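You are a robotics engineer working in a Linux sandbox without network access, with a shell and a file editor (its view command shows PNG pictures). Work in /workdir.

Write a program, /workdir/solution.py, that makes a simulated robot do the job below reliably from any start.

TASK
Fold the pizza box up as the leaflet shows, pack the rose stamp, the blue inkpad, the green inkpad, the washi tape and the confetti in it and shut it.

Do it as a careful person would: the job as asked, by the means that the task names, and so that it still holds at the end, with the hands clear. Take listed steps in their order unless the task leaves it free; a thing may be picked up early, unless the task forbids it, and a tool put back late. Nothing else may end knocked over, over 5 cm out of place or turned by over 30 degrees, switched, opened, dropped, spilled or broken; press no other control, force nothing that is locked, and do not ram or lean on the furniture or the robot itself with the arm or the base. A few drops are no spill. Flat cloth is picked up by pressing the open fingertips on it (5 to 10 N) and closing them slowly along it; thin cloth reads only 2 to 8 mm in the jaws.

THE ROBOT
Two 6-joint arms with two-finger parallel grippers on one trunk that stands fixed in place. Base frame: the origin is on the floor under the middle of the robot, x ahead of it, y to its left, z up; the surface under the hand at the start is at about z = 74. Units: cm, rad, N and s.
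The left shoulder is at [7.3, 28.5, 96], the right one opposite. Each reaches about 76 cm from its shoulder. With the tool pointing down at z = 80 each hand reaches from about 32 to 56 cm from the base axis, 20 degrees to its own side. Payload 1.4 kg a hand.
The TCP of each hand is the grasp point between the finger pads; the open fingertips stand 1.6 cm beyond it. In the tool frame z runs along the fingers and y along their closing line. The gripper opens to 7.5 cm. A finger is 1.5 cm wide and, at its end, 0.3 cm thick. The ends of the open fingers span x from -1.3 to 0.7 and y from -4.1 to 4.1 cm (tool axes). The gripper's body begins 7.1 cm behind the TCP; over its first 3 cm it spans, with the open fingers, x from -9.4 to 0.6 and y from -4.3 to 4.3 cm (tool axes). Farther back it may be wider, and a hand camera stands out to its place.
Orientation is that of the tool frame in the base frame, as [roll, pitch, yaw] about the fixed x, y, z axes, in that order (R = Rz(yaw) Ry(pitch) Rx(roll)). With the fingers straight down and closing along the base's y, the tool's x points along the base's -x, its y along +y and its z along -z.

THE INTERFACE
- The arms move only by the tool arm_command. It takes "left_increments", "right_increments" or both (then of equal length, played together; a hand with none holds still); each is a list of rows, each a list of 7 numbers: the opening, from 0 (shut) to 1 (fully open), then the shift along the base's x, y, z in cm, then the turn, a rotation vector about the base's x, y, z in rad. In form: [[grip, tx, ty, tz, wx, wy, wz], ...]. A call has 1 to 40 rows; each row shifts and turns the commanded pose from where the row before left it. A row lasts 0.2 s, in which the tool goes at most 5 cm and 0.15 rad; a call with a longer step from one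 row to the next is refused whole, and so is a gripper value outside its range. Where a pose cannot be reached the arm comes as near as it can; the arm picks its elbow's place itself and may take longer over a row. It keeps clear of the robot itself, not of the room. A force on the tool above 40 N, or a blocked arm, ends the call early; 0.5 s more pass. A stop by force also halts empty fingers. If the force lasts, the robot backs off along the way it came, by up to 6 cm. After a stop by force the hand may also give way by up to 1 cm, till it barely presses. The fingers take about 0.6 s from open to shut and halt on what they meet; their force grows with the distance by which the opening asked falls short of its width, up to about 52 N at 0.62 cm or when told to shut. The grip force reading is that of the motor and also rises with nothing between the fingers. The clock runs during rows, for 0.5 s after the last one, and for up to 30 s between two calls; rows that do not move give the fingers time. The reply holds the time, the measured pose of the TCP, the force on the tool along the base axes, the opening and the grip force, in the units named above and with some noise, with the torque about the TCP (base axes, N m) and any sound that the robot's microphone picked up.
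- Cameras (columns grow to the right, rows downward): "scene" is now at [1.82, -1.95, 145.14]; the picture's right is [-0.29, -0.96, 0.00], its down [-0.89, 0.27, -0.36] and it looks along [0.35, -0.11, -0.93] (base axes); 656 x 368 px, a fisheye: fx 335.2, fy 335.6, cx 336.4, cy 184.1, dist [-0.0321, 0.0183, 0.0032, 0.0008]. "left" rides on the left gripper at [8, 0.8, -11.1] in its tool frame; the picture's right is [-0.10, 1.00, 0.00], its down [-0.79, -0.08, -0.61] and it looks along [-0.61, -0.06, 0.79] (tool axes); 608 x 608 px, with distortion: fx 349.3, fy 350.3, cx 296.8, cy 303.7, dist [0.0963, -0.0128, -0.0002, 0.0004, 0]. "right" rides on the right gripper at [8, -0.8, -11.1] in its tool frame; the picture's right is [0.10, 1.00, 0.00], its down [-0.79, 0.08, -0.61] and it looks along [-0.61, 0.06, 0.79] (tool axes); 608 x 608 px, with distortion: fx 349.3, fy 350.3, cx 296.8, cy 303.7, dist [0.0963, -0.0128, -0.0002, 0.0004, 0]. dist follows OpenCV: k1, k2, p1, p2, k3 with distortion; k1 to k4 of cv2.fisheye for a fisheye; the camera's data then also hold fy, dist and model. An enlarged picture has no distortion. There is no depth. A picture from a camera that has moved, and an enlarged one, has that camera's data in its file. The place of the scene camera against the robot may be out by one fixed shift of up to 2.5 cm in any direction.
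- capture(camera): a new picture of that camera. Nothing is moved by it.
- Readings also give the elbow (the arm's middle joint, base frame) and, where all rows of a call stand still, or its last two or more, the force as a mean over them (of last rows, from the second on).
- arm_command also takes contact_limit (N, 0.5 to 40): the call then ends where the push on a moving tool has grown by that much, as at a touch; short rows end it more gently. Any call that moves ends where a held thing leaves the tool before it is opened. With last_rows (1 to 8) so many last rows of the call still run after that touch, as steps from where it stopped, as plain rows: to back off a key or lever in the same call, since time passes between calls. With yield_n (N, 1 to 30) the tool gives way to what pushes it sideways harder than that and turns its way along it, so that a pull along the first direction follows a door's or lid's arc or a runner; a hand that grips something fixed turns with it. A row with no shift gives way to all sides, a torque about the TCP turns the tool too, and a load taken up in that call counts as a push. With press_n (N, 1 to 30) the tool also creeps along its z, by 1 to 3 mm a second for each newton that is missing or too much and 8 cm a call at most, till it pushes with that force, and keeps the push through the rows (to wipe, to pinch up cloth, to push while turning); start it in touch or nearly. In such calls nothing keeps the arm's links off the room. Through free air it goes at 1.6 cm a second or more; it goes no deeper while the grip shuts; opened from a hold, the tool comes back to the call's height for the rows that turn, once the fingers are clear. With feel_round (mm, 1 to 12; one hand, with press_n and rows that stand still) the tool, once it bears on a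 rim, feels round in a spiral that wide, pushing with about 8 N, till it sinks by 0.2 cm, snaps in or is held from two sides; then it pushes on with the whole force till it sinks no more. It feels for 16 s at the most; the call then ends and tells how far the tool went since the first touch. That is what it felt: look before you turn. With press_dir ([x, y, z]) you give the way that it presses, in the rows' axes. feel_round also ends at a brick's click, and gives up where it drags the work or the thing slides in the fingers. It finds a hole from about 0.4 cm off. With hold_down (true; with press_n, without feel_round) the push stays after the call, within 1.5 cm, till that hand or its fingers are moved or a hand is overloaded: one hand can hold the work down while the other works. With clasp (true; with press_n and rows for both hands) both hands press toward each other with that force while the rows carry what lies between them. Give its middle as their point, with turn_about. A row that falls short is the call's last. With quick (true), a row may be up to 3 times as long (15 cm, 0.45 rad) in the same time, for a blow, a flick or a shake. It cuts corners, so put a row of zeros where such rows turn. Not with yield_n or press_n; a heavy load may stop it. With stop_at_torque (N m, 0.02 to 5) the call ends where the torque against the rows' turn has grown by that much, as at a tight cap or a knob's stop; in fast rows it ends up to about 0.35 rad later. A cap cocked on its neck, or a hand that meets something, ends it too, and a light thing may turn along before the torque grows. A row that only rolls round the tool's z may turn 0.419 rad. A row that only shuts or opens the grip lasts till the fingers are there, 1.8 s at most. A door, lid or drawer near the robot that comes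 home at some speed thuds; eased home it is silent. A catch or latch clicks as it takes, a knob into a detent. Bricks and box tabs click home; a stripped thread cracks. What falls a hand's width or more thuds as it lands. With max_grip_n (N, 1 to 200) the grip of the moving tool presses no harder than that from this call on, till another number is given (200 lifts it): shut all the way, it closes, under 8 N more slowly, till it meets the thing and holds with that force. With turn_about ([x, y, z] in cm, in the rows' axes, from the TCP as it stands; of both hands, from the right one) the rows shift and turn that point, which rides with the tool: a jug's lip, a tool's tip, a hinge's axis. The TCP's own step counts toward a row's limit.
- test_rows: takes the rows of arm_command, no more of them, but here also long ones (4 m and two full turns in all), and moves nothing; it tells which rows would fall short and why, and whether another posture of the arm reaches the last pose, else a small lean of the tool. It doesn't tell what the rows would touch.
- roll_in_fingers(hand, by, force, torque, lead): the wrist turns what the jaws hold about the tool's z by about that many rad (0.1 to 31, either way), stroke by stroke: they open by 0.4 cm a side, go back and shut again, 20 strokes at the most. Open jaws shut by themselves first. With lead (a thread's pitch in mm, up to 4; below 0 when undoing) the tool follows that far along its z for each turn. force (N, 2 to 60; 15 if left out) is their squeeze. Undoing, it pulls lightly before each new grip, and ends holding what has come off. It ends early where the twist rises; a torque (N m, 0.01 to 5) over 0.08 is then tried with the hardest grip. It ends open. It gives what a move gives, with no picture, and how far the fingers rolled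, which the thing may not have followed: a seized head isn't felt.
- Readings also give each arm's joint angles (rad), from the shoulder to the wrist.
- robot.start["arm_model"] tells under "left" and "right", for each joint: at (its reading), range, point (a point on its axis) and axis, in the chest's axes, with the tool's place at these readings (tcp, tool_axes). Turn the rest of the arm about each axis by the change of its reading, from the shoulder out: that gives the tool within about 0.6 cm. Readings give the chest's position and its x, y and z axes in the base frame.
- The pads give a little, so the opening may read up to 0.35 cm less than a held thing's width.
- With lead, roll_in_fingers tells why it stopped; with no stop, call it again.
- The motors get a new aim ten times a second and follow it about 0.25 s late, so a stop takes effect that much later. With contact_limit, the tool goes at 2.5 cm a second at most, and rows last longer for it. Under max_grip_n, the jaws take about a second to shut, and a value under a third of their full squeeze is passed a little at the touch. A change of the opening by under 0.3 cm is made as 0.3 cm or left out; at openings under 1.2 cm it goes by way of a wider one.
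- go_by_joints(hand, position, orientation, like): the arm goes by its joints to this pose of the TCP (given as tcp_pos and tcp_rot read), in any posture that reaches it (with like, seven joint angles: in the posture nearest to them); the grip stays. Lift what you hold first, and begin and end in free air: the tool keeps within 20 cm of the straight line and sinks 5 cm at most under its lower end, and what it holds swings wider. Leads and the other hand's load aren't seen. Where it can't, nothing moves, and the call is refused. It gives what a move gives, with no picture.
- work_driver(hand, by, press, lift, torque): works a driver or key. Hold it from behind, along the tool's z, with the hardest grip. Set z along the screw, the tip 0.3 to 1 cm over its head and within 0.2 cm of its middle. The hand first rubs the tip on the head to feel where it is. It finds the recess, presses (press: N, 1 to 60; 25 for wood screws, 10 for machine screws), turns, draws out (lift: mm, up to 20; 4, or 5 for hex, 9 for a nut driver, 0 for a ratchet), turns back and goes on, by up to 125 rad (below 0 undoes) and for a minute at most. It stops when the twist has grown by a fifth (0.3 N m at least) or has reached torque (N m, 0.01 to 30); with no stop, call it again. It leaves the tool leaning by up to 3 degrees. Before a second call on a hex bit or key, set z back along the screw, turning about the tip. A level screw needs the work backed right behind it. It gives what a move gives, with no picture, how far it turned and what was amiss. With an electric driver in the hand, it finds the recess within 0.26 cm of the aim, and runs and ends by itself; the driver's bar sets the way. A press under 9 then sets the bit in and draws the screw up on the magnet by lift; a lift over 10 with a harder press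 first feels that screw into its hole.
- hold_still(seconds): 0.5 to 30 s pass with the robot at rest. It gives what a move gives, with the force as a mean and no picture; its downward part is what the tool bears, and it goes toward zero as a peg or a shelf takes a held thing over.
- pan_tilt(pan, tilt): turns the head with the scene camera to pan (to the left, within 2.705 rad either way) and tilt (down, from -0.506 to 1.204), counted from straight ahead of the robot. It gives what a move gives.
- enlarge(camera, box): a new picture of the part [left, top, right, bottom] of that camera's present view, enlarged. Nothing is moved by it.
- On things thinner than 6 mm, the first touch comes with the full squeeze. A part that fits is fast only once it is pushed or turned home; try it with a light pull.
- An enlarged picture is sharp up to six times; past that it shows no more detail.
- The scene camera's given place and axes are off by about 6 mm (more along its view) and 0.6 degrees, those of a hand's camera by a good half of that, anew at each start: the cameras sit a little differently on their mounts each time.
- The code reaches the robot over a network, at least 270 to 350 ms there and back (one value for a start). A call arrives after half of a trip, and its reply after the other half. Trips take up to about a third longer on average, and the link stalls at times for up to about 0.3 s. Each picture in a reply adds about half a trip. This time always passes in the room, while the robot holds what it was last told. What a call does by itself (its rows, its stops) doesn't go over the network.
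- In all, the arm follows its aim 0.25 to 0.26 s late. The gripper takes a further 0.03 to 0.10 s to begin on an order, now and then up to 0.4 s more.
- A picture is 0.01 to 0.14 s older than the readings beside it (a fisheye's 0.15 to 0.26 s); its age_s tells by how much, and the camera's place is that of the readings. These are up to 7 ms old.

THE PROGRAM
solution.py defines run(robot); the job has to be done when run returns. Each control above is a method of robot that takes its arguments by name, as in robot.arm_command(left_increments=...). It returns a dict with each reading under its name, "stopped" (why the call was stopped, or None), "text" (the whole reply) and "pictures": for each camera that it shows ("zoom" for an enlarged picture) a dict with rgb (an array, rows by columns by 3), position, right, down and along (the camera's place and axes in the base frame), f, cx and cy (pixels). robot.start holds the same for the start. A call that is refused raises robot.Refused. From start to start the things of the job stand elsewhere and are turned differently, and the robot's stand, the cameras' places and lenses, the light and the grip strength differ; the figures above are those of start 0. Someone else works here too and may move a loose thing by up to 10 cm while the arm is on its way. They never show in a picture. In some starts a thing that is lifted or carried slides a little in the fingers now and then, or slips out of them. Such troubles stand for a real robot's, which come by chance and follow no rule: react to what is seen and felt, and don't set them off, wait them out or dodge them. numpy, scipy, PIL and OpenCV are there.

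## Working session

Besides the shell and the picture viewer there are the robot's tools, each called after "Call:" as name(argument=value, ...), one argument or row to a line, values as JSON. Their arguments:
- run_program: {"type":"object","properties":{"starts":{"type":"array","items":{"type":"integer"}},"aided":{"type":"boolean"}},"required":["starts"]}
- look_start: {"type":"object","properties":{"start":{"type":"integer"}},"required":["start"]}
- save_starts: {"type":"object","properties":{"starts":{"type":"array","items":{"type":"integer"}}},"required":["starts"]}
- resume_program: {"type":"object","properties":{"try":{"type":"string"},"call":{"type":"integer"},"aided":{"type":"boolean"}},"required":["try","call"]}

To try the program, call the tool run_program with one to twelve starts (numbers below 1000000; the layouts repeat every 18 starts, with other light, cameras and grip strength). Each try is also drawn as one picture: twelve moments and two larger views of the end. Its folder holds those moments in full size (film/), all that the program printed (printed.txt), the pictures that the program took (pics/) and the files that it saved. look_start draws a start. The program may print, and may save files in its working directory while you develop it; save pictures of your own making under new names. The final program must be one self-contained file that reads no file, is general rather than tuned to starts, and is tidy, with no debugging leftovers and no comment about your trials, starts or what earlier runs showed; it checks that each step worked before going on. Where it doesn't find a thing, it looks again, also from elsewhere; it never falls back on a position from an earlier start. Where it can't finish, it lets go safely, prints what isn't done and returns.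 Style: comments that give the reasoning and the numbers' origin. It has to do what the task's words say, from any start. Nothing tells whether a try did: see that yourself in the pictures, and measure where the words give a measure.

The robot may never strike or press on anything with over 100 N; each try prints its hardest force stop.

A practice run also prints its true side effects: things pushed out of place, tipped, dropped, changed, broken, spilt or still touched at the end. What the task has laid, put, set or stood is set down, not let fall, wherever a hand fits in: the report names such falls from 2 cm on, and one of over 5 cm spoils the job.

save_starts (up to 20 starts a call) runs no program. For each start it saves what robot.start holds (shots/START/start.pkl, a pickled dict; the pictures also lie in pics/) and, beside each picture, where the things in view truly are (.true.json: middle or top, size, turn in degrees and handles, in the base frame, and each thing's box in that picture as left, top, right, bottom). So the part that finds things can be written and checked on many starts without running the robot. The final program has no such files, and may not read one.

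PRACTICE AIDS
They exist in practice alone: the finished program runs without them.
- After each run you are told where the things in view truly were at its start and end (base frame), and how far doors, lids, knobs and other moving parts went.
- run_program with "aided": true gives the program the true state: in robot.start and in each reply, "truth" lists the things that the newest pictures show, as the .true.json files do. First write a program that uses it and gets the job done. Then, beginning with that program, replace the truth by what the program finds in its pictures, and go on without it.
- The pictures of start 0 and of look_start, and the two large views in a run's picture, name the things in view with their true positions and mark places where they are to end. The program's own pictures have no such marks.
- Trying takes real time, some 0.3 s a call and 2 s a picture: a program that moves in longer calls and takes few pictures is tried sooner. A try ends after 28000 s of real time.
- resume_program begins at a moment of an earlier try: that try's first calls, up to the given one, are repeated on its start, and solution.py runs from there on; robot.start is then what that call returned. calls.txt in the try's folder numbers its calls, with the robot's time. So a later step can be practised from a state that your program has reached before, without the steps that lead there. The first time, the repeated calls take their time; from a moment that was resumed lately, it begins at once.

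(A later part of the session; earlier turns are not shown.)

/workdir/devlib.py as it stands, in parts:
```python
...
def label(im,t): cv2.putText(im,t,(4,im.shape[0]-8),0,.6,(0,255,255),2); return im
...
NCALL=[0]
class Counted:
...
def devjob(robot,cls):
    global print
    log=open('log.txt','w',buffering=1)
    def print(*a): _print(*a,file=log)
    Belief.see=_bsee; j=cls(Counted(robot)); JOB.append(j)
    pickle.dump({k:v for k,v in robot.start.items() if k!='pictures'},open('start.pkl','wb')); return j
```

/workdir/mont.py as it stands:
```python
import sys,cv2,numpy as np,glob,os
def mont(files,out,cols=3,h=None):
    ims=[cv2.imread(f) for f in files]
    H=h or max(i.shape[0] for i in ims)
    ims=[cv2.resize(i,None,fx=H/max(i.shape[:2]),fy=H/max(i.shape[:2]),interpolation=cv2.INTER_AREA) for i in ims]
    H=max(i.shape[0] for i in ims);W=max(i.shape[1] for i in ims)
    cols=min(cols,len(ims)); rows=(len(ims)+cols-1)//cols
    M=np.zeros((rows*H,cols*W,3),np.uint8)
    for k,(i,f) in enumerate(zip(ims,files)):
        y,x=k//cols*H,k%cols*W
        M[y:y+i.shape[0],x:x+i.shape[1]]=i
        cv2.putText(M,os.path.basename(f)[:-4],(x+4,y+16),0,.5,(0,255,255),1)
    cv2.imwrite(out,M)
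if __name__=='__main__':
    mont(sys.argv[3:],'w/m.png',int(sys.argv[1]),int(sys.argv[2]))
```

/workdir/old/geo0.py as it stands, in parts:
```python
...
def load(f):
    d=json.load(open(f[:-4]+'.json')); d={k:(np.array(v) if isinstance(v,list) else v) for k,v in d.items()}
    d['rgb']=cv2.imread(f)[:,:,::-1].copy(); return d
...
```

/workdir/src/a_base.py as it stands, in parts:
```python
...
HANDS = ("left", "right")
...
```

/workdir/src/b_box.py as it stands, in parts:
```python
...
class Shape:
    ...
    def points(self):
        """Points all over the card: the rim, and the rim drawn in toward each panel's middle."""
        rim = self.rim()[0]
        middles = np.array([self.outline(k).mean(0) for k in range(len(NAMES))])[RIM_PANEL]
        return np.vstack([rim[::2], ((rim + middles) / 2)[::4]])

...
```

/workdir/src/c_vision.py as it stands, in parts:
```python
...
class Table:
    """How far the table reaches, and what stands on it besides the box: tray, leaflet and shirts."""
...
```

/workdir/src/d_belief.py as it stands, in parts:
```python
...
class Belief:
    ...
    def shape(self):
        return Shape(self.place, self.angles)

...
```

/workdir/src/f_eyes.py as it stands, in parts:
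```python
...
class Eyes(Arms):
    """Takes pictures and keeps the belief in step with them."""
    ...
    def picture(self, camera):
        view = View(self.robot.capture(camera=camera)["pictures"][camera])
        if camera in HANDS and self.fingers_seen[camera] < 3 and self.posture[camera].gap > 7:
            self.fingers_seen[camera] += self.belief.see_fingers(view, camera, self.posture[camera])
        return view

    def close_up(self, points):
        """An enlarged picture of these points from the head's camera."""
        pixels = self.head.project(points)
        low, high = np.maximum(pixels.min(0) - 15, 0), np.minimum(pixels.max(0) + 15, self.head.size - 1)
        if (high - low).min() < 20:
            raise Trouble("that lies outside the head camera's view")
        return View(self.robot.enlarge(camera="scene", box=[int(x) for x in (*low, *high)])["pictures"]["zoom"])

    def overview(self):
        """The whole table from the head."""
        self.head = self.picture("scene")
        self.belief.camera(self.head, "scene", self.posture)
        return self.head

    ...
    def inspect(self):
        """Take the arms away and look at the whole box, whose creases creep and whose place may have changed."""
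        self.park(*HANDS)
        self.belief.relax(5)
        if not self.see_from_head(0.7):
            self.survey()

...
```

```bash
cd /workdir && cat old/lib5.py; grep -ln "front" old/e*.py
```

```text
def best_pose(b,h,tip,cands):
    ch=b.chain[h]
    for R in cands:
        q,m=ch.inverse(tip-1.6*R[:,2],R,np.array([0,.7,1.2,.8,1.57,0]))
        if m<.05 and (q>ch.low+[.1,.1,.35,.15,.1,.1]).all() and (q<ch.high-.12).all(): return R
    print('no pose',h,tip); return cands[-1]
def hold(b,h,u,v,top,x,N=10,leans=(20,25,30,35,40,45),g=0):
    c,B=box(b); tip=c+B@[u,v,.16]; d=unit(B@np.r_[top,0])
    R=best_pose(b,h,tip,[frame(-UP*np.cos(t)-d*np.sin(t),B@np.r_[x,0]) for t in np.radians(leans)])
    b.path(h,[(tip+UP*9,R,g,(0,0,0)),(tip+UP*1,R,g,(0,0,0))]); b.path(h,[(tip,R,g,(0,0,-3))],step=.4,hold=1)
    b.local[h][2]-=np.clip(b.true(h)[0][2]-74.2,-1,1); b.path(h,[(tip,R,g,(0,0,-N))],hold=1); b.rep(h,'hold'); return tip,R
def unhold(b,h,tip,R): b.path(h,[(tip,R,b.grip[h],(0,0,0)),(tip+UP*9,R,b.grip[h],(0,0,0))])
def support(R,n,depth):
    pts=np.array([(x,y,0) for x in (-1.3-.7*depth,.7) for y in (-.3-.25*depth,.3+.25*depth)])
    return (pts@R.T@n).max()
def ear(b,su,sv,top,xdir,h='left',rad=4.2,depth=2):
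    nm=('left ' if su<0 else 'right '); side=ang(b,nm+'side'); name=nm+('front' if sv<0 else 'back')+' ear'
    c,B=box(b); R=frame(-UP,B@np.r_[xdir,0]); key='ear'+('F' if sv<0 else 'B')+('L' if su<0 else 'R')
    def P(e,back=0,F=0):
        Rr,t=panel_frames({key:e,'side'+key[-1]:side+(90-side)*min(1,max(0,e)/30)})[key]
        p=c+B@(Rr@[su*13.1,sv*(6.78+rad),.08]+t); n=B@Rr[:,2]; n[2]=0; n=unit(n)
        p=p-n*(support(R,n,depth)+.08+back); p[2]=74+5.1-depth
        return p,R,0,n*F
    e0=ang(b,name); e0=0 if np.isnan(e0) else e0
    p=P(e0,1); b.path(h,[(p[0]+UP*5,)+p[1:],p]); 
    b.path(h,[P(e,0,.5+e/100) for e in np.linspace(e0+10,top,9)],step=1.5,hold=1); print(' ear',tstr(b.last))
    b.path(h,[P(e) for e in np.linspace(top-20,top*.6-20,4)],step=2); p=P(top*.6-20); b.path(h,[(p[0]+UP*5,)+p[1:]]); print(' free',tstr(b.last))
def feasible(b,h,poses):
    ch=b.chain[h]; q=np.array([0,.7,1.2,.8,1.57,0]); worst=9
    for p in poses:
        q,m=ch.inverse(p[0]-1.6*p[1][:,2],p[1],q); worst=min(worst,-m if m>.05 else min((q-ch.low-[0,0,.25,0,0,0]).min(),(ch.high-q).min()))
    return worst
def ear(b,su,sv,top,h='left',depth=2):
    name=('left ' if su<0 else 'right ')+('front' if sv<0 else 'back')+' ear'
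    def P(e,sx,gap=0,up=0,M=0):
        t=np.radians(e); d=B@[-su*np.sin(t),sv*np.cos(t),0]; rad=4.6 if sx>0 else 4.0
        return c+B@[su*8.13,sv*6.78,5.1-depth+up]+d*rad,frame(-UP,d*sx),gap/7.5,np.r_[0,0,0,0,0,su*sv*M]
    c,B=box(b)
    opts=[(feasible(b,h,[P(e,sx) for e in np.linspace(e0,top,6)]),e0,sx) for e0 in (0,12,24) for sx in (-1,1)]
    _,e0,sx=next((o for o in opts if o[0]>.12),max(opts)); print(name,np.round(opts,2).tolist(),e0,sx)
    def A(gap,up): p=P(0,sx,gap,up); return (p[0],P(e0,sx)[1],p[2],p[3])
    b.path(h,[A(6,6)],kw=dict(max_grip_n=200)); b.cap(h); c,B=box(b)
    b.path(h,[A(6,3),A(6,0)],step=2); b.path(h,[P(e0,sx,0)],hold=4); print(' pinch',b.last[h+'_finger_gap'],tstr(b.last))
    b.path(h,[P(e,sx,M=10+e/8) for e in np.linspace(e0+10,top,9)],hold=1); print(' rolled',b.last[h+'_finger_gap'],tstr(b.last))
    e=min(top*.6-8,90); b.path(h,[P(x,sx) for x in np.linspace(top-10,e,4)]); b.path(h,[P(e,sx,3.5)],hold=2); b.path(h,[P(e,sx,3.5,7)]); print(' free',tstr(b.last))
def look(b,cam='scene'):
    r=b.r.capture(camera=cam); b.last=b.last|{'truth':r['truth']}; b.log.append(dict(cmd=dict(b.cmd),rep={k:v for k,v in b.last.items() if k!='pictures'},cam=cam,pic=r['pictures'][cam]))
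HINGE['front wall']=((0,-7.06),(0,-1),5.17)
def dvec(phi): phi=np.radians(phi); return np.array([-np.cos(phi),np.sin(phi)])
def nvec(phi): phi=np.radians(phi); return np.array([np.sin(phi),np.cos(phi)])
def flap_pt(f,a,r): return np.array([0,.08])+5.17*dvec(f)+.58*dvec(f+a/2)+r*dvec(f+a)-.08*nvec(f+a)
def two(n,inner,outer,Fi=(0,0),Fo=(0,0),g=None):
    d=np.array(inner)-outer; gap=np.hypot(*d); T=-np.arctan2(d[1],d[0]); tip,R=n.pose(T,gap,*inner)
    W=lambda f:f[0]*n.inw+f[1]*UP
    return tip,R,(gap/7.5 if g is None else g),np.r_[W(Fi)+W(Fo),np.cross(W(d/2),W(Fi)-W(Fo))]
def flatten(n,a=5.2,N=14,rr=3.2,top=150,forces=(3,6,10),G=40):
    b=n.b; h=n.h; r=np.radians
    def Q(th,rr,N,F=0):
        o=rr*dvec(th)-.08*nvec(th)+[0,.08]; f=F*nvec(th)
        return two(n,np.array([a,.3]),o,(-f[0],-N),f)
    T0=r(8)
    b.path(h,[n.pt(T0,7.4,a,7)],kw=dict(max_grip_n=G)); b.cap(h); n.update()
    b.path(h,[n.pt(T0,7.4,a,1.5)],step=2); b.path(h,[n.pt(T0,7.4,a,.2,4)],step=.4,hold=1); b.local[h][2]-=n.state()[3]-.2
    b.path(h,[n.pt(T0,7.4,a,.2,N)],hold=1); n.say('land')
    b.path(h,[n.pt(r(t),g,a,.25,N) for t,g in ((14,6.9),(22,6.4),(29,5.8))]+[Q(120,rr,N),Q(138,rr,N,1)],hold=1); n.say('up')
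    for F in forces:
        b.path(h,[Q(top,rr,N-4,F)],hold=2); n.say(str(F))
    b.path(h,[Q(th,rr,N) for th in (140,120)]+[n.pt(r(t),g,a,.25,N) for t,g in ((25,5.6),(15,6.8),(8,7.4))]); n.say('back')
    b.path(h,[n.pt(T0,7.4,a,1),n.pt(T0,7.4,a,7)]); n.say('free')

def front_lift(b):
    n=Nip(b,'right','front wall',side=1); r=np.radians
    def Pd(f,a,s,T,F=(0,0)):
        beta=90+T; E=flap_pt(f,a,5.09)
        p=E-s*dvec(beta) if f+a<beta else flap_pt(f,a,5.09-s)
        return n.out(r(T),3,p[0],max(p[1],.05),None,F)
    T=r(-8); gap=3; F=4; b.local['right']=np.r_[-.7*n.inw[:2],0]
    b.path('right',[n.out(T,gap,-12.5,4)]); b.cap('right'); n.update()
    b.path('right',[n.out(T,gap,-12.5,1.2)],step=2); b.path('right',[n.out(T,gap,-12.5,.1,F=(0,-4))],step=.4,hold=1)
    b.local['right'][2]-=n.state()[3]-.47
    def engage(): b.path('right',[n.out(T,gap,-12,.05,F=(0,-3)),n.out(T,gap,-10.84,.05,F=(7,-3))],step=.7,hold=1)
    def back(): b.path('right',[n.out(T,gap,-12.5,.5)],step=1.5); fsay(n,'back')
    engage(); b.path('right',[Pd(1,2,0,-8,(F,0)),Pd(5,8,0,-6,(F,0)),Pd(1,2,0,-8,(F-1,0))],step=.6); back()
    engage(); b.path('right',[Pd(1,4,0,-8,(F,0)),Pd(8,18,.2,-4,(F,0)),Pd(20,26,.2,0,(F-1,0)),Pd(40,28,.3,0,(1.5,0)),Pd(60,28,.4,0,(1.5,0))],step=1); fsay(n,'top')
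    b.path('right',[Pd(40,28,.5,-10),Pd(20,15,.5,-25),n.out(r(-45),3,-14,3),n.out(r(-55),0,-12.5,2.5)]); fsay(n,'off'); b.cap('right')
def fsay(n,tag):
    b=n.b; T,gap,x,z=n.state(); F=b.force(n.h)
    print(f'{tag}: T {np.degrees(T):.0f} gap {gap:.2f} in {x:.2f} {z:.2f} out {x-gap*np.cos(T):.2f} {z+gap*np.sin(T):.2f} F {F@n.inw:.0f} {F[2]:.0f} G {b.last[n.h+"_finger_force"]:.0f}',tstr(b.last)[4:])
def flat(n,a=5.0,N=14,rr=2.8,top=172,forces=((155,3),(172,5))):
    r=np.radians; h=n.h; b=n.b
    def Q(th,rr,N,F=0):
        o=rr*dvec(th)-.08*nvec(th)+[0,.08]; f=F*nvec(th)
        return two(n,np.array([a,.3]),o,(-f[0],-N),f)
    T0=r(8)
    b.path(h,[n.pt(T0,7.4,a,7)],kw=dict(max_grip_n=40)); b.cap(h); n.update()
    b.path(h,[n.pt(T0,7.4,a,1.5)],step=2); b.path(h,[n.pt(T0,7.4,a,.2,4)],step=.4,hold=1); b.local[h][2]-=n.state()[3]-.2
    b.path(h,[n.pt(T0,7.4,a,.2,N)],hold=1); n.say('land')
    b.path(h,[n.pt(r(t),g,a,.25,N) for t,g in ((14,6.9),(21,6.2),(27,5.5))]+[Q(120,rr,N),Q(138,rr,N,1)],hold=1); n.say('up')
    for th,F in forces:
        b.path(h,[Q(th,rr,N-6,F)],hold=2); n.say(str(F))
    b.path(h,[Q(th,rr,N) for th in (150,140,120)]+[n.pt(r(t),g,a,.25,N) for t,g in ((25,5.6),(15,6.8),(8,7.4))]); n.say('back')
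    b.path(h,[n.pt(T0,7.4,a,1),n.pt(T0,7.4,a,7)]); n.say('free')
def lidpt(be,ga,s,off=0):
    """(v,z) of a point s along the lid, off on its inner side"""
    d=lambda a:np.array([np.cos(np.radians(a)),np.sin(np.radians(a))])
    return np.array([7.06,.08])+5.14*d(be)+s*d(be+ga)+off*d(be+ga+90)
def vpose(b,cB,u,vz,T,g,F=(0,0),sx=-1):
    c,B=cB; T=np.radians(T); R=frame(B@[0,np.sin(T),-np.cos(T)],B@[sx,0,0])
    return c+B@np.r_[u,vz],R,g,B@np.r_[0,F]
def vpose(b,cB,u,vz,T,g,F=(0,0),sx=-1,lean=0):
    c,B=cB; T=np.radians(T); R=frame(B@[np.tan(np.radians(lean)),np.sin(T),-np.cos(T)],B@[sx,0,0])
    return c+B@np.r_[u,vz],R,g,B@np.r_[0,F]
def fl(be,ga,th,r,off=0): return lidpt(be,ga,13.2+r*np.cos(np.radians(th))-off*np.sin(np.radians(th)),r*np.sin(np.radians(th))+off*np.cos(np.radians(th)))
def vpose(b,cB,u,vz,T,g,F=(0,0),sx=-1,lean=0):
    c,B=cB; T=np.radians(T); l=np.radians(lean); R=frame(B@[np.sin(l),np.cos(l)*np.sin(T),-np.cos(l)*np.cos(T)],B@[sx*np.cos(l),sx*-np.sin(l)*np.sin(T),sx*np.sin(l)*np.cos(T)])
    return c+B@np.r_[u,vz],R,g,B@np.r_[0,F]
old/e11.py
old/e12.py
old/e13.py
old/e14.py
old/e16.py
old/e17.py
old/e22.py
old/e23.py
old/e24.py
old/e25.py
old/e26.py
old/e27.py
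old/e28.py
old/e29.py
old/e30.py
old/e31.py
old/e32.py
```

```bash
cd /workdir && python mont.py 3 600 runs/061_start13/see055.jpg runs/061_start0/see054.jpg runs/061_start2/see053.jpg runs/061_start13/see056.jpg runs/061_start0/see055.jpg runs/061_start2/see055.jpg
```

```text
(no output)
```

View /workdir/w/m.png

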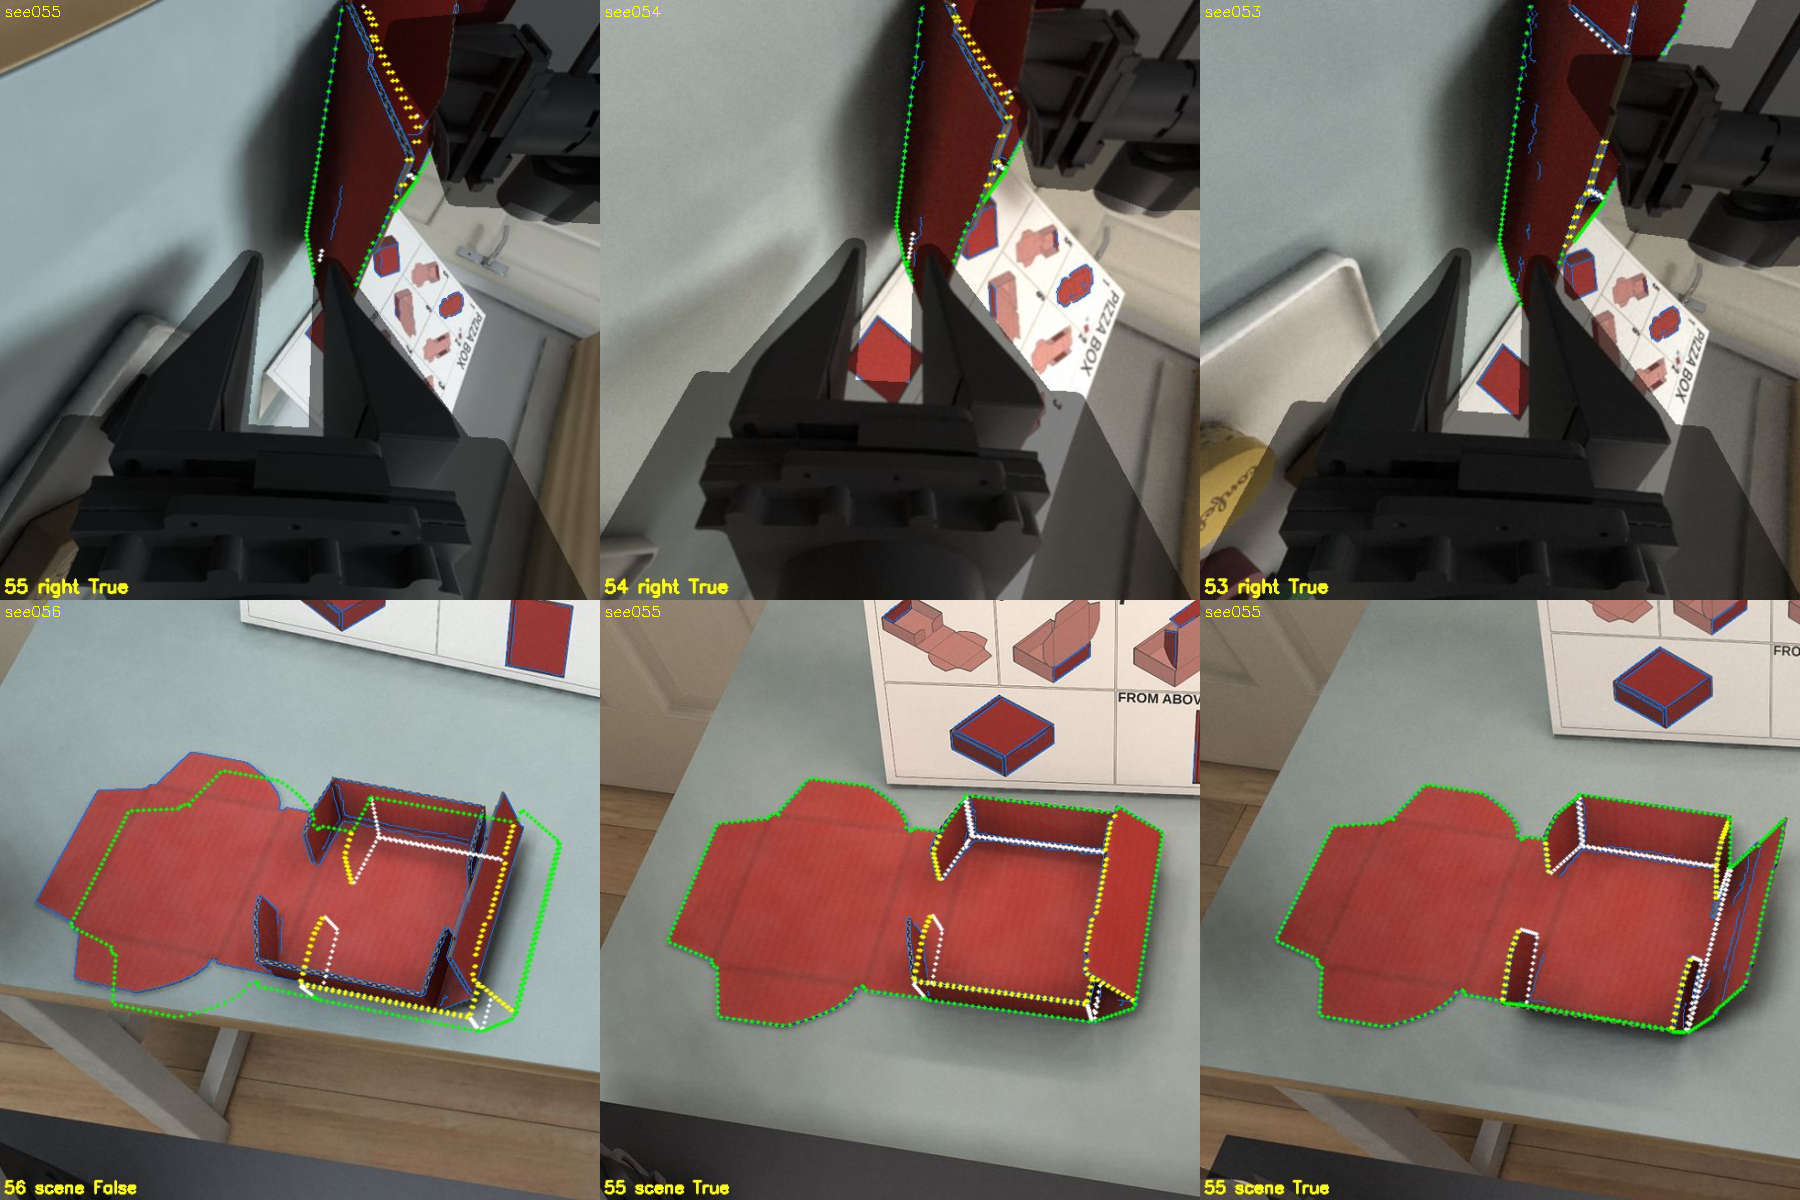

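```bash
cd /workdir && for f in e22 e23 e24 e25 e26 e27; do echo "## $f"; cat old/$f.py; done
```

```text
## e22
def run(robot):
    b=restore(robot,BLOB); look(b,'left'); cB=box(b); h='left'
    def say(t):
        look(b); tip=(b.true(h)[0]-cB[0])@cB[1]; print(t,tip,b.force(h),tstr(b.last))
    V=lambda vz,T,g,F=(0,0),u=-1:vpose(b,cB,u,vz,T,g,F)
    P=lambda be,ga,s,off,T,F=(0,0):V(lidpt(be,ga,s,off),T,0,F)
    t,R=b.true('right'); b.to('right',t,R,.5,hold=2); b.to('right',t-R[:,2]*10,R); look(b); cB=box(b)
    n=Nip(b,'right','front wall',side=1); r=np.radians; b.local['right']=np.zeros(3)
    b.path('right',[n.pt(r(-40),2.2,0,10)]); look(b,'right')
    b.path('right',[n.pt(r(-40),2.2,1.1,6.5)],step=2); b.path('right',[n.pt(r(-40),2.2,1.1,4.8,4)],step=.4,hold=1); fsay(n,'V'); look(b,'right'); cB=box(b)
    for be,ga,T in [(20,2,-45),(40,2,-45),(60,2,-40),(80,2,-30),(90,15,-25),(90,35,-15),(90,50,-10)]:
        b.path(h,[P(be,ga,11.8,-.5,T)],step=2); say(f'{be} {ga}')
    checkpoint(b,'half')
    b.path('right',[n.pt(r(-40),2.2,1.1,6),n.pt(r(-40),2.2,-4,8)]); b.park('right'); say('alone')
    for be,ga,T in [(90,60,0),(90,70,0),(90,80,0),(90,89,0)]:
        b.path(h,[P(be,ga,11.8,-.2,T,(0,-1))],step=1); say(f'{be} {ga}')
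    b.path(h,[P(90,90,11.8,0,0,(0,-10))],hold=2); say('press')
    b.path(h,[P(90,90,11.8,-8,0)],step=1); say('free'); b.park(h); say('end')
    b.last=robot.hold_still(seconds=20); say('wait')
    checkpoint(b,'shut'); b.save()
## e23
def run(robot):
    b=restore(robot,BLOB); look(b,'left'); cB=box(b); h='left'
    def say(t):
        look(b,'right'); tip=(b.true(h)[0]-cB[0])@cB[1]; print(t,tip,b.force(h),(b.true('right')[0]-cB[0])@cB[1],b.force('right'),tstr(b.last))
    V=lambda vz,T,g,F=(0,0),u=-1:vpose(b,cB,u,vz,T,g,F)
    P=lambda be,ga,s,off,T,F=(0,0):V(lidpt(be,ga,s,off),T,0,F)
    n=Nip(b,'right','front wall',side=1); r=np.radians
    G=lambda x,z:n.pt(r(-50),0,x,z)
    b.path('right',[n.pt(r(-40),2.2,1.1,6),n.pt(r(-50),2.2,-2,7.5),G(-2,7.5)],hold=3); say('alone')
    b.path(h,[P(90,60,11.3,-.2,-25,(0,-1))],step=1); say('60')
    b.path('right',[G(.6,7.6)],step=.7); say('g1')
    b.path('right',[G(1.6,7.6)],step=.7); say('g2')
    b.path(h,[P(90,70,11.3,-.2,-25,(0,-1))],step=1); say('70')
    b.path(h,[P(90,76,11.3,-.2,-25,(0,-1))],step=1); say('76')
    b.path('right',[G(-2,7.6),G(-6,12)],step=2); say('g3')
    for be,ga,T in [(90,83,-20),(90,89,-20)]:
        b.path(h,[P(be,ga,11.3,-.2,T,(0,-1))],step=1); say(f'{be} {ga}')
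    b.path(h,[P(90,90,11.3,0,-20,(0,-10))],hold=2); say('press')
    for z in (.3,1.5,3,6):
        b.path(h,[P(90,90,11.3,-z,-20)],step=1);say('free')
    b.path(h,[P(90,90,0,-16,-20)]); say('free')
    b.last=robot.hold_still(seconds=20); look(b); say('wait')
    checkpoint(b,'shut'); b.save()
## e24
def run(robot):
    b=restore(robot,BLOB); b.to('left',[35,32,88],DOWN,1); look(b); c,B=box(b)
    R=frame(B@[0,np.sin(.6),-np.cos(.6)],B@[0,-1,0]); tip=c+B@[8.13,-2,2.3]
    b.path('right',[(tip+UP*9,R,.6,(0,0,0)),(tip,R,.6,(0,0,0))],hold=1); b.to('right',tip,R,0,hold=4,kw=dict(max_grip_n=40)); b.rep('right','holder')
    b.to('right',tip+[4,0,0],R,0,hold=1,step=1.5); b.to('right',tip+[4,0,0],R,.6,hold=2); b.to('right',tip+[4,-4,9],R); b.park('right'); look(b); print(tstr(b.last))
    n=Nip(b,'left','left lid wing'); b.local['left']=np.r_[.8*n.inw[:2],-.1]
    n.lift(Tm=30,touch=True)
    n.pinch(ang(b,n.name),-20); n.tilt(35); n.release(False); b.path('left',[n.P(110,20,5,n.hh,2.5,up=1),n.P(90,0,5,n.hh,2.5,up=5)]); n.say('away')
    b.local['left'][:2]*=.3
    if ang(b,n.name)<50: return
    flat(n,forces=((155,3),(163,6))); b.local['left'][:2]=0
    flat(Nip(b,'left','right lid wing'),a=4.6,forces=((150,2),(155,3)))
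    checkpoint(b,'wings')
    n=Nip(b,'left','lid flap')
    for k in range(4):
        n.lift(touch=k==0,Tm=25 if k==0 else 33)
        if ang(b,n.name)>16: break
    n.pinch(ang(b,n.name),-25); n.tilt(0); look(b)
    m=Nip(b,'right','front wall',side=1); r=np.radians; b.local['right']=np.zeros(3)
    b.path('right',[m.pt(r(-40),2.2,0,10)]); look(b,'right')
    b.path('right',[m.pt(r(-40),2.2,1.1,6.5)],step=2); b.path('right',[m.pt(r(-40),2.2,1.1,4.8,4)],step=.4,hold=1); fsay(m,'V'); look(b,'right'); print(n.hh,n.side)
    checkpoint(b,'pinched'); b.save()
## e25
def run(robot):
    b=restore(robot,BLOB); look(b,'left'); cB=box(b); h='left'
    def say(t):
        look(b,'right'); tip=(b.true(h)[0]-cB[0])@cB[1]; print(t,tip[1:],b.force(h)[1:],((b.true('right')[0]-cB[0])@cB[1])[1:],b.force('right')[1:],tstr(b.last).replace('LFE=90 ','').replace('FW=90 WT=84 IW=95',''))
    V=lambda vz,T,g,F=(0,0),u=-.3,lean=0:vpose(b,cB,u,vz,T,g,F,lean=lean)
    P=lambda be,ga,s,off,T,F=(0,0):V(lidpt(be,ga,s,off),T,0,F,lean=15)
    n=Nip(b,'right','front wall',side=1); r=np.radians
    b.path(h,[V(fl(be,ga,90+T-be-ga,3.0),T,0) for be,ga,T in [(10,5,8),(25,8,15),(45,10,25),(25,6,0)]],step=2)
    b.path(h,[V(fl(22,4,60,3),0,.6)],hold=2); b.path(h,[V(fl(22,4,60,8),0,.6)]); look(b); print(tstr(b.last))
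    b.path(h,[V(lidpt(20,3,13.2)+[8,9],-30,0,lean=15),V(lidpt(20,3,13.2)+[6,-1],-55,0),V(lidpt(20,3,11.5,-1.5),-60,0)]); say('behind')
    for be,ga,T in [(40,8,-55),(60,8,-45),(80,10,-35),(90,15,-30),(90,35,-25),(90,46,-25)]:
        b.path(h,[P(be,ga,10,-.4,T)],step=2); say(f'{be} {ga}')
    checkpoint(b,'half')
    G=lambda vz,T=-45:n.pt(r(T),0,vz[0]+7.06,vz[1])
    b.path('right',[n.pt(r(-40),2.2,1.1,6),n.pt(r(-45),2.2,-4,7.5),G([-12,13]),G([-10,16.5]),G(fl(90,46,45,3.2,-1.5))],hold=1); say('above')
    for ga,th in [(48,55),(52,70),(56,85),(60,98),(67,102),(73,102)]:
        b.play({'right':(lambda t:(t[0][-1:]*1,t[1][-1:]))(b.track('right',[G(fl(90,ga,th,3.1,-.3))])),h:(lambda t:(t[0][-1:]*1,t[1][-1:]))(b.track(h,[P(90,ga,10,-.3,-25)]))},hold=1); say(f'g {ga} {th}')
    b.path('right',[G([-9,7.5]),G([-12,12])],step=2); say('g3')
    for be,ga,T in [(90,83,-20),(90,89,-20)]:
        b.path(h,[P(be,ga,10,-.2,T,(0,-1))],step=1); say(f'{be} {ga}')
    b.path(h,[P(90,90,10,0,-20,(0,-10))],hold=2); say('press')
    for z in (1.5,3,6):
        b.path(h,[P(90,90,10,-z,-20)],step=1);say('free')
    b.path(h,[P(90,90,0,-16,-20)]); say('free')
    b.last=robot.hold_still(seconds=20); look(b); say('wait')
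    checkpoint(b,'shut'); b.save()
## e26
def run(robot):
    b=restore(robot,BLOB); look(b,'left')
    flat(Nip(b,'left','right lid wing'),a=4.6,forces=((155,3),(165,6)))
    n=Nip(b,'left','lid flap')
    for k in range(4):
        n.lift(touch=k==0,Tm=25 if k==0 else 33)
        if ang(b,n.name)>16: break
    n.pinch(ang(b,n.name),-25); n.tilt(0); look(b)
    m=Nip(b,'right','front wall',side=1); r=np.radians; b.local['right']=np.zeros(3)
    b.path('right',[m.pt(r(-40),2.2,0,10)]); look(b,'right')
    b.path('right',[m.pt(r(-40),2.2,1.1,6.5)],step=2); b.path('right',[m.pt(r(-40),2.2,1.1,4.8,4)],step=.4,hold=1); fsay(m,'V'); look(b,'right'); print(n.hh,n.side)
    checkpoint(b,'pinched')
    look(b,'left'); cB=box(b); h='left'
    def say(t):
        look(b,'right'); tip=(b.true(h)[0]-cB[0])@cB[1]; print(t,tip[1:],b.force(h)[1:],((b.true('right')[0]-cB[0])@cB[1])[1:],b.force('right')[1:],tstr(b.last).replace('LFE=90 ','').replace('FW=90 WT=84 IW=95',''))
    V=lambda vz,T,g,F=(0,0),u=-.3,lean=0:vpose(b,cB,u,vz,T,g,F,lean=lean)
    P=lambda be,ga,s,off,T,F=(0,0):V(lidpt(be,ga,s,off),T,0,F,lean=15)
    n=Nip(b,'right','front wall',side=1); r=np.radians
    b.path(h,[V(fl(be,ga,90+T-be-ga,3.0),T,0) for be,ga,T in [(10,5,8),(25,8,15),(45,10,25),(25,6,0)]],step=2)
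    b.path(h,[V(fl(22,4,60,3),0,.6)],hold=2); b.path(h,[V(fl(22,4,60,8),0,.6)]); look(b); print(tstr(b.last))
    b.path(h,[V(lidpt(20,3,13.2)+[5,9],-20,0,lean=25),V(lidpt(20,3,13.2)+[4,-1],-45,0,lean=25),V(lidpt(20,3,11.5,-1.5),-55,0,lean=25)]); say('behind')
    for be,ga,T in [(40,8,-55),(60,8,-45),(80,10,-35),(90,15,-30),(90,35,-25),(90,46,-25)]:
        b.path(h,[P(be,ga,10,-.4,T)],step=2); say(f'{be} {ga}')
    checkpoint(b,'half')
    G=lambda vz,T=-45:n.pt(r(T),0,vz[0]+7.06,vz[1])
    b.path('right',[n.pt(r(-40),2.2,1.1,6),n.pt(r(-45),2.2,-4,7.5),G([-12,13]),G([-10,16.5]),G(fl(90,46,45,3.2,-1.5))],hold=1); say('above')
    for ga,th in [(48,55),(52,70),(56,85),(60,98),(67,102),(73,102)]:
        b.play({'right':(lambda t:(t[0][-1:]*1,t[1][-1:]))(b.track('right',[G(fl(90,ga,th,3.1,-.3))])),h:(lambda t:(t[0][-1:]*1,t[1][-1:]))(b.track(h,[P(90,ga,10,-.3,-25)]))},hold=1); say(f'g {ga} {th}')
    b.path('right',[G([-9,7.5]),G([-12,12])],step=2); say('g3')
    for be,ga,T in [(90,83,-20),(90,89,-20)]:
        b.path(h,[P(be,ga,10,-.2,T,(0,-1))],step=1); say(f'{be} {ga}')
    b.path(h,[P(90,90,10,0,-20,(0,-10))],hold=2); say('press')
    for z in (1.5,3,6):
        b.path(h,[P(90,90,10,-z,-20)],step=1);say('free')
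    b.path(h,[P(90,90,0,-16,-20)]); say('free')
    b.last=robot.hold_still(seconds=20); look(b); say('wait')
    checkpoint(b,'shut'); b.save()
## e27
def run(robot):
    b=restore(robot,BLOB); look(b,'left'); cB=box(b); h='left'
    def say(t):
        look(b,'right'); tip=(b.true(h)[0]-cB[0])@cB[1]; print(t,tip[1:],b.force(h)[1:],((b.true('right')[0]-cB[0])@cB[1])[1:],b.force('right')[1:],tstr(b.last).replace('LFE=90 ','').replace('FW=90 WT=84 IW=96','')[4:])
    V=lambda vz,T,g,F=(0,0),u=-.3,lean=30:vpose(b,cB,u,vz,T,g,F,lean=lean)
    P=lambda be,ga,s,off,T,F=(0,0):V(lidpt(be,ga,s,off),T,0,F,lean=20)
    n=Nip(b,'right','front wall',side=1); r=np.radians
    b.path(h,[V(fl(0,0,75,2.6),-15,0,lean=0)]); b.path(h,[V(fl(0,0,75,2.6),-15,.2,lean=0),V(fl(0,0,75,2.6),-15,.2),V(fl(0,0,75,2.6),-15,0)],hold=3); say('regrip')
    b.path(h,[V(fl(be,ga,90+T-be-ga,2.8),T,0) for be,ga,T in [(10,5,0),(25,8,12),(45,10,25),(65,10,35),(80,10,42),(90,10,48)]],step=2); say('up')
    b.path(h,[V(fl(be,10,90+T-be-10,2.8),T,0) for be,T in ((70,35),(48,18))],step=2); b.path(h,[V(fl(48,10,50,3),18,.6)],hold=2); b.path(h,[V(fl(48,10,50,7),18,.6)]); look(b); print(tstr(b.last))
    b.path(h,[V(lidpt(45,9,13.2)+[4,7],-10,0),V(lidpt(45,9,13.2)+[5,0],-35,0),P(45,9,10,-2,-50)]); say('behind')
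    checkpoint(b,'behind')
    for be,ga,T in [(60,8,-45),(80,10,-35),(90,15,-30),(90,35,-25),(90,46,-25)]:
        b.path(h,[P(be,ga,10,-.4,T)],step=2); say(f'{be} {ga}')
    checkpoint(b,'half')
    if ang(b,'lid')<40: return
    G=lambda vz,T=-45:n.pt(r(T),0,vz[0]+7.06,vz[1])
    b.path('right',[n.pt(r(-40),2.2,1.1,6),n.pt(r(-45),2.2,-4,7.5),G([-12,13]),G([-10,16.5]),G(fl(90,46,45,3.2,-1.5))],hold=1); say('above')
    for ga,th in [(48,55),(52,70),(56,85),(60,98),(67,102),(73,102)]:
        b.play({'right':(lambda t:(t[0][-1:]*1,t[1][-1:]))(b.track('right',[G(fl(90,ga,th,3.1,-.3))])),h:(lambda t:(t[0][-1:]*1,t[1][-1:]))(b.track(h,[P(90,ga,10,-.3,-25)]))},hold=1); say(f'g {ga} {th}')
    if ang(b,'lid')<60: return
    b.path('right',[G([-9,7.5]),G([-12,12])],step=2); say('g3')
    for be,ga,T in [(90,83,-20),(90,89,-20)]:
        b.path(h,[P(be,ga,10,-.2,T,(0,-1))],step=1); say(f'{be} {ga}')
    b.path(h,[P(90,90,10,0,-20,(0,-10))],hold=2); say('press')
    for z in (1.5,3,6):
        b.path(h,[P(90,90,10,-z,-20)],step=1);say('free')
    b.path(h,[P(90,90,0,-16,-20)]); say('free')
    b.last=robot.hold_still(seconds=20); look(b); say('wait')
    checkpoint(b,'shut'); b.save()
```

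```bash
cd /workdir && grep -l "flap_pt" old/e*.py; for f in e14 e16 e17; do echo "## $f"; cat old/$f.py | cut -c1-260; done
```

```text
old/e11.py
old/e13.py
old/e14.py
## e14
def run(robot):
    b=restore(robot,BLOB); n=Nip(b,'right','front wall',side=1); r=np.radians
    say=lambda t:fsay(n,t)
    def U(f,a,rr,T,gap,F=1.5):
        i=flap_pt(f,a,rr); d=np.array([np.cos(r(T)),-np.sin(r(T))]); i=i-.3*d
        return two(n,i,i-max(gap,.01)*d,F*nvec(f+a))
    b.path('right',[U(26,0,2.6,-58,1,0),U(40,10,2.9,-60,3,0),U(55,15,3.2,-62,5,.5)],step=1.5); say('55')
    b.path('right',[U(70,18,3.4,-62,5,1),U(85,22,3.5,-62,5,1)],step=1.5); say('85'); b.cap('right')
    def W(f,a,rr,z,cl=.5,F=1):
        i=flap_pt(f,a,rr); o=np.array([0,.08])+z*dvec(f)-(.08+cl)*nvec(f); d=unit(i-o)
        return two(n,i-.3*d*max(0,d@nvec(f+a)),o,F*nvec(f+a))
    for f,a,rr,z,F in [(86,55,3.5,3.8,1.5),(86,75,3.5,3.8,2),(86,100,3.5,3.6,3),(86,125,3.4,3.0,3),(87,150,3.2,2.5,2),(88,170,3,2.2,1)]:
        b.path('right',[W(f,a,rr,z,.6 if a<140 else .2,F)],step=1.5,hold=1); say(f'w{a}'); b.cap('right')
        if ang(b,'inner wall')<a-45: return
    b.path('right',[two(n,(.66,2.2),np.array([-.08,2.2]),g=0)],hold=4,kw=dict(max_grip_n=40)); say('shut')
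    b.path('right',[n.pt(0,4,2.3,2.2)],hold=2); b.path('right',[n.pt(-.3,4,1.3,8)]); say('free')
    t,R=b.true('left'); unhold(b,'left',t,R); b.to('left',[30,35,92],DOWN); b.park('right'); look(b); print(tstr(b.last))
    checkpoint(b,'front'); b.save()
## e16
def run(robot):
    b=restore(robot,BLOB); look(b); c,B=box(b); b.local['right'][2]=0
    b.to('left',c+[-5,12,13],b.true('left')[1])
    hp=hold(b,'right',0,-15,[0,-1],[0,-1],N=15,g=1)
    ear(b,-1,1,168,depth=1.4); ear(b,1,1,168,depth=1.4); unhold(b,'right',*hp)
    checkpoint(b,'backears')
    hp=hold(b,'right',6,-16.8,[.3,-1],[-1,-.3],N=10,leans=(30,35,40)); ear(b,-1,-1,168,depth=1.4); unhold(b,'right',*hp)
    c,B=box(b); b.to('left',c+[6,4,13],b.true('left')[1])
    hp=hold(b,'right',-6,-16.8,[-.8,-.6],[.6,-.8],N=10,leans=(30,35,40)); ear(b,1,-1,168,depth=1.4); unhold(b,'right',*hp); b.park('right'); look(b)
    checkpoint(b,'ears')
    hp=hold(b,'left',-2.5,.8,[0,1],[-1,0],N=20,leans=(20,25,30)); front_lift(b)
    checkpoint(b,'off'); b.save()
## e17
def run(robot):
    b=restore(robot,BLOB); look(b,'right'); n=Nip(b,'right','front wall',side=1); r=np.radians
    say=lambda t:fsay(n,t)
    say('start')
    t,R=b.true('left'); unhold(b,'left',t,R); b.to('left',[30,35,92],DOWN); say('left away')
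    b.path('right',[two(n,(2.2,3),np.array([-.3,3])),two(n,(2.4,1.8),np.array([-.3,1.8]))],step=1,hold=2); say('down'); b.cap('right')
    for G in (8,15,25,50):
        b.path('right',[two(n,(.66,1.8),np.array([-.08,1.8]),g=0)],hold=5,kw=dict(max_grip_n=G)); say(f'shut {G}'); b.cap('right')
    b.path('right',[n.pt(0,4,2.3,2.2)],hold=2); b.path('right',[n.pt(-.3,4,1.3,8)]); say('free')
    b.park('right'); look(b); print(tstr(b.last))
    checkpoint(b,'front'); b.save()
```

```bash
cd /workdir && grep -l "w125" runs/*/printed.txt; f=$(grep -l "w125" runs/*/printed.txt | tail -1); cut -c1-230 $f | head -20; grep -h -B1 -A3 "rolled" runs/02*/printed.txt | cut -c1-200 | tail -22; head -5 runs/061_start13/calls.txt | cut -c1-200
```

```text
runs/020_start16/printed.txt
runs/021_start16/printed.txt
runs/023_start16/printed.txt
runs/024_start16/printed.txt
runs/026_start16/printed.txt
runs/028_start16/printed.txt
runs/029_start16/printed.txt
runs/030_start16/printed.txt
runs/034_start16/printed.txt
front wall [(np.float64(80.57316204522212), 1)]
55: T -61 gap 4.98 in -4.94 6.97 out -7.35 2.61 F -0 -1 G 0 [36.9, 15.2, 74.1] 0.0 t0 LS=82 LFE=89 RFE=86 LBE=89 RBE=88 FW=56 WT=2 IW=2
85: T -62 gap 4.98 in 0.18 9.14 out -2.16 4.74 F -1 -3 G 0 [36.9, 15.2, 74.1] 0.0 t0 LS=82 LFE=90 RFE=90 LBE=89 RBE=88 FW=90 WT=4 IW=4
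w55: T -50 gap 5.43 in 1.97 7.96 out -1.49 3.78 F -3 -0 G 0 [36.9, 15.2, 74.1] 0.0 t0 LS=82 LFE=97 RFE=104 LBE=89 RBE=88 FW=91 WT=27 IW=13
w75: T -36 gap 5.13 in 2.69 7.05 out -1.44 4.01 F -4 3 G 0 [36.9, 15.2, 74.1] 0.0 t0 LS=82 LFE=100 RFE=108 LBE=89 RBE=88 FW=92 WT=46 IW=13
w100: T -21 gap 4.83 in 2.94 6.15 out -1.57 4.42 F -5 5 G 0 [36.9, 15.2, 74.1] 0.0 t0 LS=83 LFE=102 RFE=108 LBE=89 RBE=88 FW=92 WT=59 IW=17
w125: T -13 gap 4.08 in 2.93 5.39 out -1.05 4.48 F -1 6 G 1 [36.9, 15.2, 74.1] 0.0 t0 LS=86 LFE=102 RFE=99 LBE=89 RBE=88 FW=91 WT=67 IW=24
w150: T -6 gap 2.49 in 1.81 4.19 out -0.67 3.94 F -3 5 G 0 [36.9, 15.2, 74.1] 0.0 t0 LS=90 LFE=93 RFE=93 LBE=89 RBE=88 FW=91 WT=100 IW=23
NOTE ['stopped in row 2 (right hand): the held thing left the tool; the commanded pose is now the measured one']
w170: T -6 gap 1.44 in 1.06 4.27 out -0.38 4.12 F -1 -0 G 10 [36.9, 15.2, 74.1] 0.0 t0 LS=90 LFE=91 RFE=91 LBE=89 RBE=88 FW=90 WT=100 IW=48
shut: T -2 gap 1.11 in 1.44 4.07 out 0.33 4.03 F 0 5 G 34 [37.2, 15.9, 74.1] 1.0 t0 LS=90 LFE=90 RFE=90 LBE=89 RBE=88 FW=90 WT=100 IW=60
free: T -17 gap 4.02 in 1.21 7.51 out -2.64 6.35 F 5 -1 G 0 [37.0, 15.2, 74.1] 0.0 t0 LS=82 LFE=88 RFE=87 LBE=89 RBE=88 FW=59 WT=62 IW=31
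box [37.0, 15.3, 74.1] 0.0 t0 LS=82 RS=88 LBE=89 RBE=88 LW=1 RW=1
CHECKPOINT front 816.6
1 2.8 s arm_command
2 4.3 s pan_tilt
3 5.6 s hold_still
4 5.9 s capture
5 6.8 s enlarge
```

```bash
cd /workdir && cat >> devlib.py <<'E'
_inspect=Eyes.inspect
def _dinspect(s):
    _inspect(s); b=s.belief
    pickle.dump(dict(belief=(b.x,b.P,b.angles,b.doubt,b.last_posture),arms=(s.bias,s.aim,s.sent,s.slip,s.gap),heard=s.heard,extra={k:getattr(s,k) for k in getattr(s,'KEEP',())}),open(f'ck{NCALL[0]}.pkl','wb'))
Eyes.inspect=_dinspect
def resumed(robot,cls,run,call,see=None):
    robot.start={**pickle.load(open(f'/workdir/runs/{run}/start.pkl','rb')),**robot.start}
    j=devjob(robot,cls); b=j.belief; NCALL[0]=call; j.fingers_seen=dict.fromkeys(HANDS,3)
    if see is None:
        d=pickle.load(open(f'/workdir/runs/{run}/ck{call}.pkl','rb')); b.x,b.P,b.angles,b.doubt,b.last_posture=d['belief']; j.bias,j.aim,j.sent,j.slip,j.gap=d['arms']; j.heard=d['heard']
        for k,v in d['extra'].items(): setattr(j,k,v)
    else: b.x,b.P,b.angles,b.doubt,b.last_posture=pickle.load(open(f'/workdir/runs/{run}/see{see:03d}.pkl','rb'))['prior']
    j.table=Table(j.overview(),b.shape()); j.clutter=j.table.points; j.inspect(); return j
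def guarded(f):
    def run(robot):
        import traceback
        try: f(robot)
        except Exception: print(traceback.format_exc())
    return run
def snap(j,name,cam='scene'):
    v=j.close_up(j.belief.shape().points()) if cam=='scene' else j.picture(cam)
    cv2.imwrite(f'snap_{name}.jpg',label(np.ascontiguousarray(v.rgb[:,:,::-1]),name))
E
sed -n '268,280p' runs/061_start13/calls.txt; python - <<'E'
import pickle
for n in (52,53,54,55):
    d=pickle.load(open(f'/workdir/runs/061_start13/see{n:03d}.pkl','rb')); print(n,d['camera'],d['prior'][2].round(0),d['angles'])
E
```

```text
268 613.5 s arm_command
269 617.2 s arm_command
270 621.6 s arm_command
271 623.6 s arm_command
272 627.9 s arm_command
273 629.7 s arm_command
274 632.5 s arm_command
275 632.8 s enlarge
276 637.2 s arm_command
277 637.5 s capture
278 639.2 s arm_command
279 641.6 s arm_command
280 643.0 s arm_command
52 right [ 0.  0.  0.  0.  0.  0. -0. 80. 88. 87.  0. 81. 87. 87.  0.] {'sideL': 78.8, 'earBL': 88.4, 'inner': 0.4, 'back': 0.1, 'earFL': 88.2, 'top': 0.5, 'earBR': 86.3, 'front': 0.1, 'sideR': 82.0}
53 scene [ 0. 30.  5.  0.  0.  0. -0. 79. 88. 87.  0. 82. 87. 87.  0.] {'wingL': 0.4, 'flap': 0.0, 'lid': -0.0, 'earBL': 88.4, 'back': 0.0, 'sideL': 78.8, 'wingR': 0.8, 'earBR': 86.3, 'earFL': 88.3}
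54 left [ 0. 40.  4.  0.  0.  0. -0. 79. 89. 87.  0. 81. 87. 87.  0.] {'earBL': 88.4, 'sideL': 78.8, 'earBR': 86.3, 'back': 0.0, 'earFL': 88.3, 'sideR': 81.9, 'earFR': 87.4, 'front': 41.0, 'top': 1.3}
55 right [ 0. 40.  4.  0.  0.  0. -0. 79. 89. 87.  0. 81. 87. 87.  0.] {'earBL': 74.2, 'sideL': 70.0, 'back': 0.2, 'inner': 1.3, 'earBR': 84.7, 'top': 1.3, 'earFL': 88.2, 'front': 40.3, 'sideR': 91.7}
```

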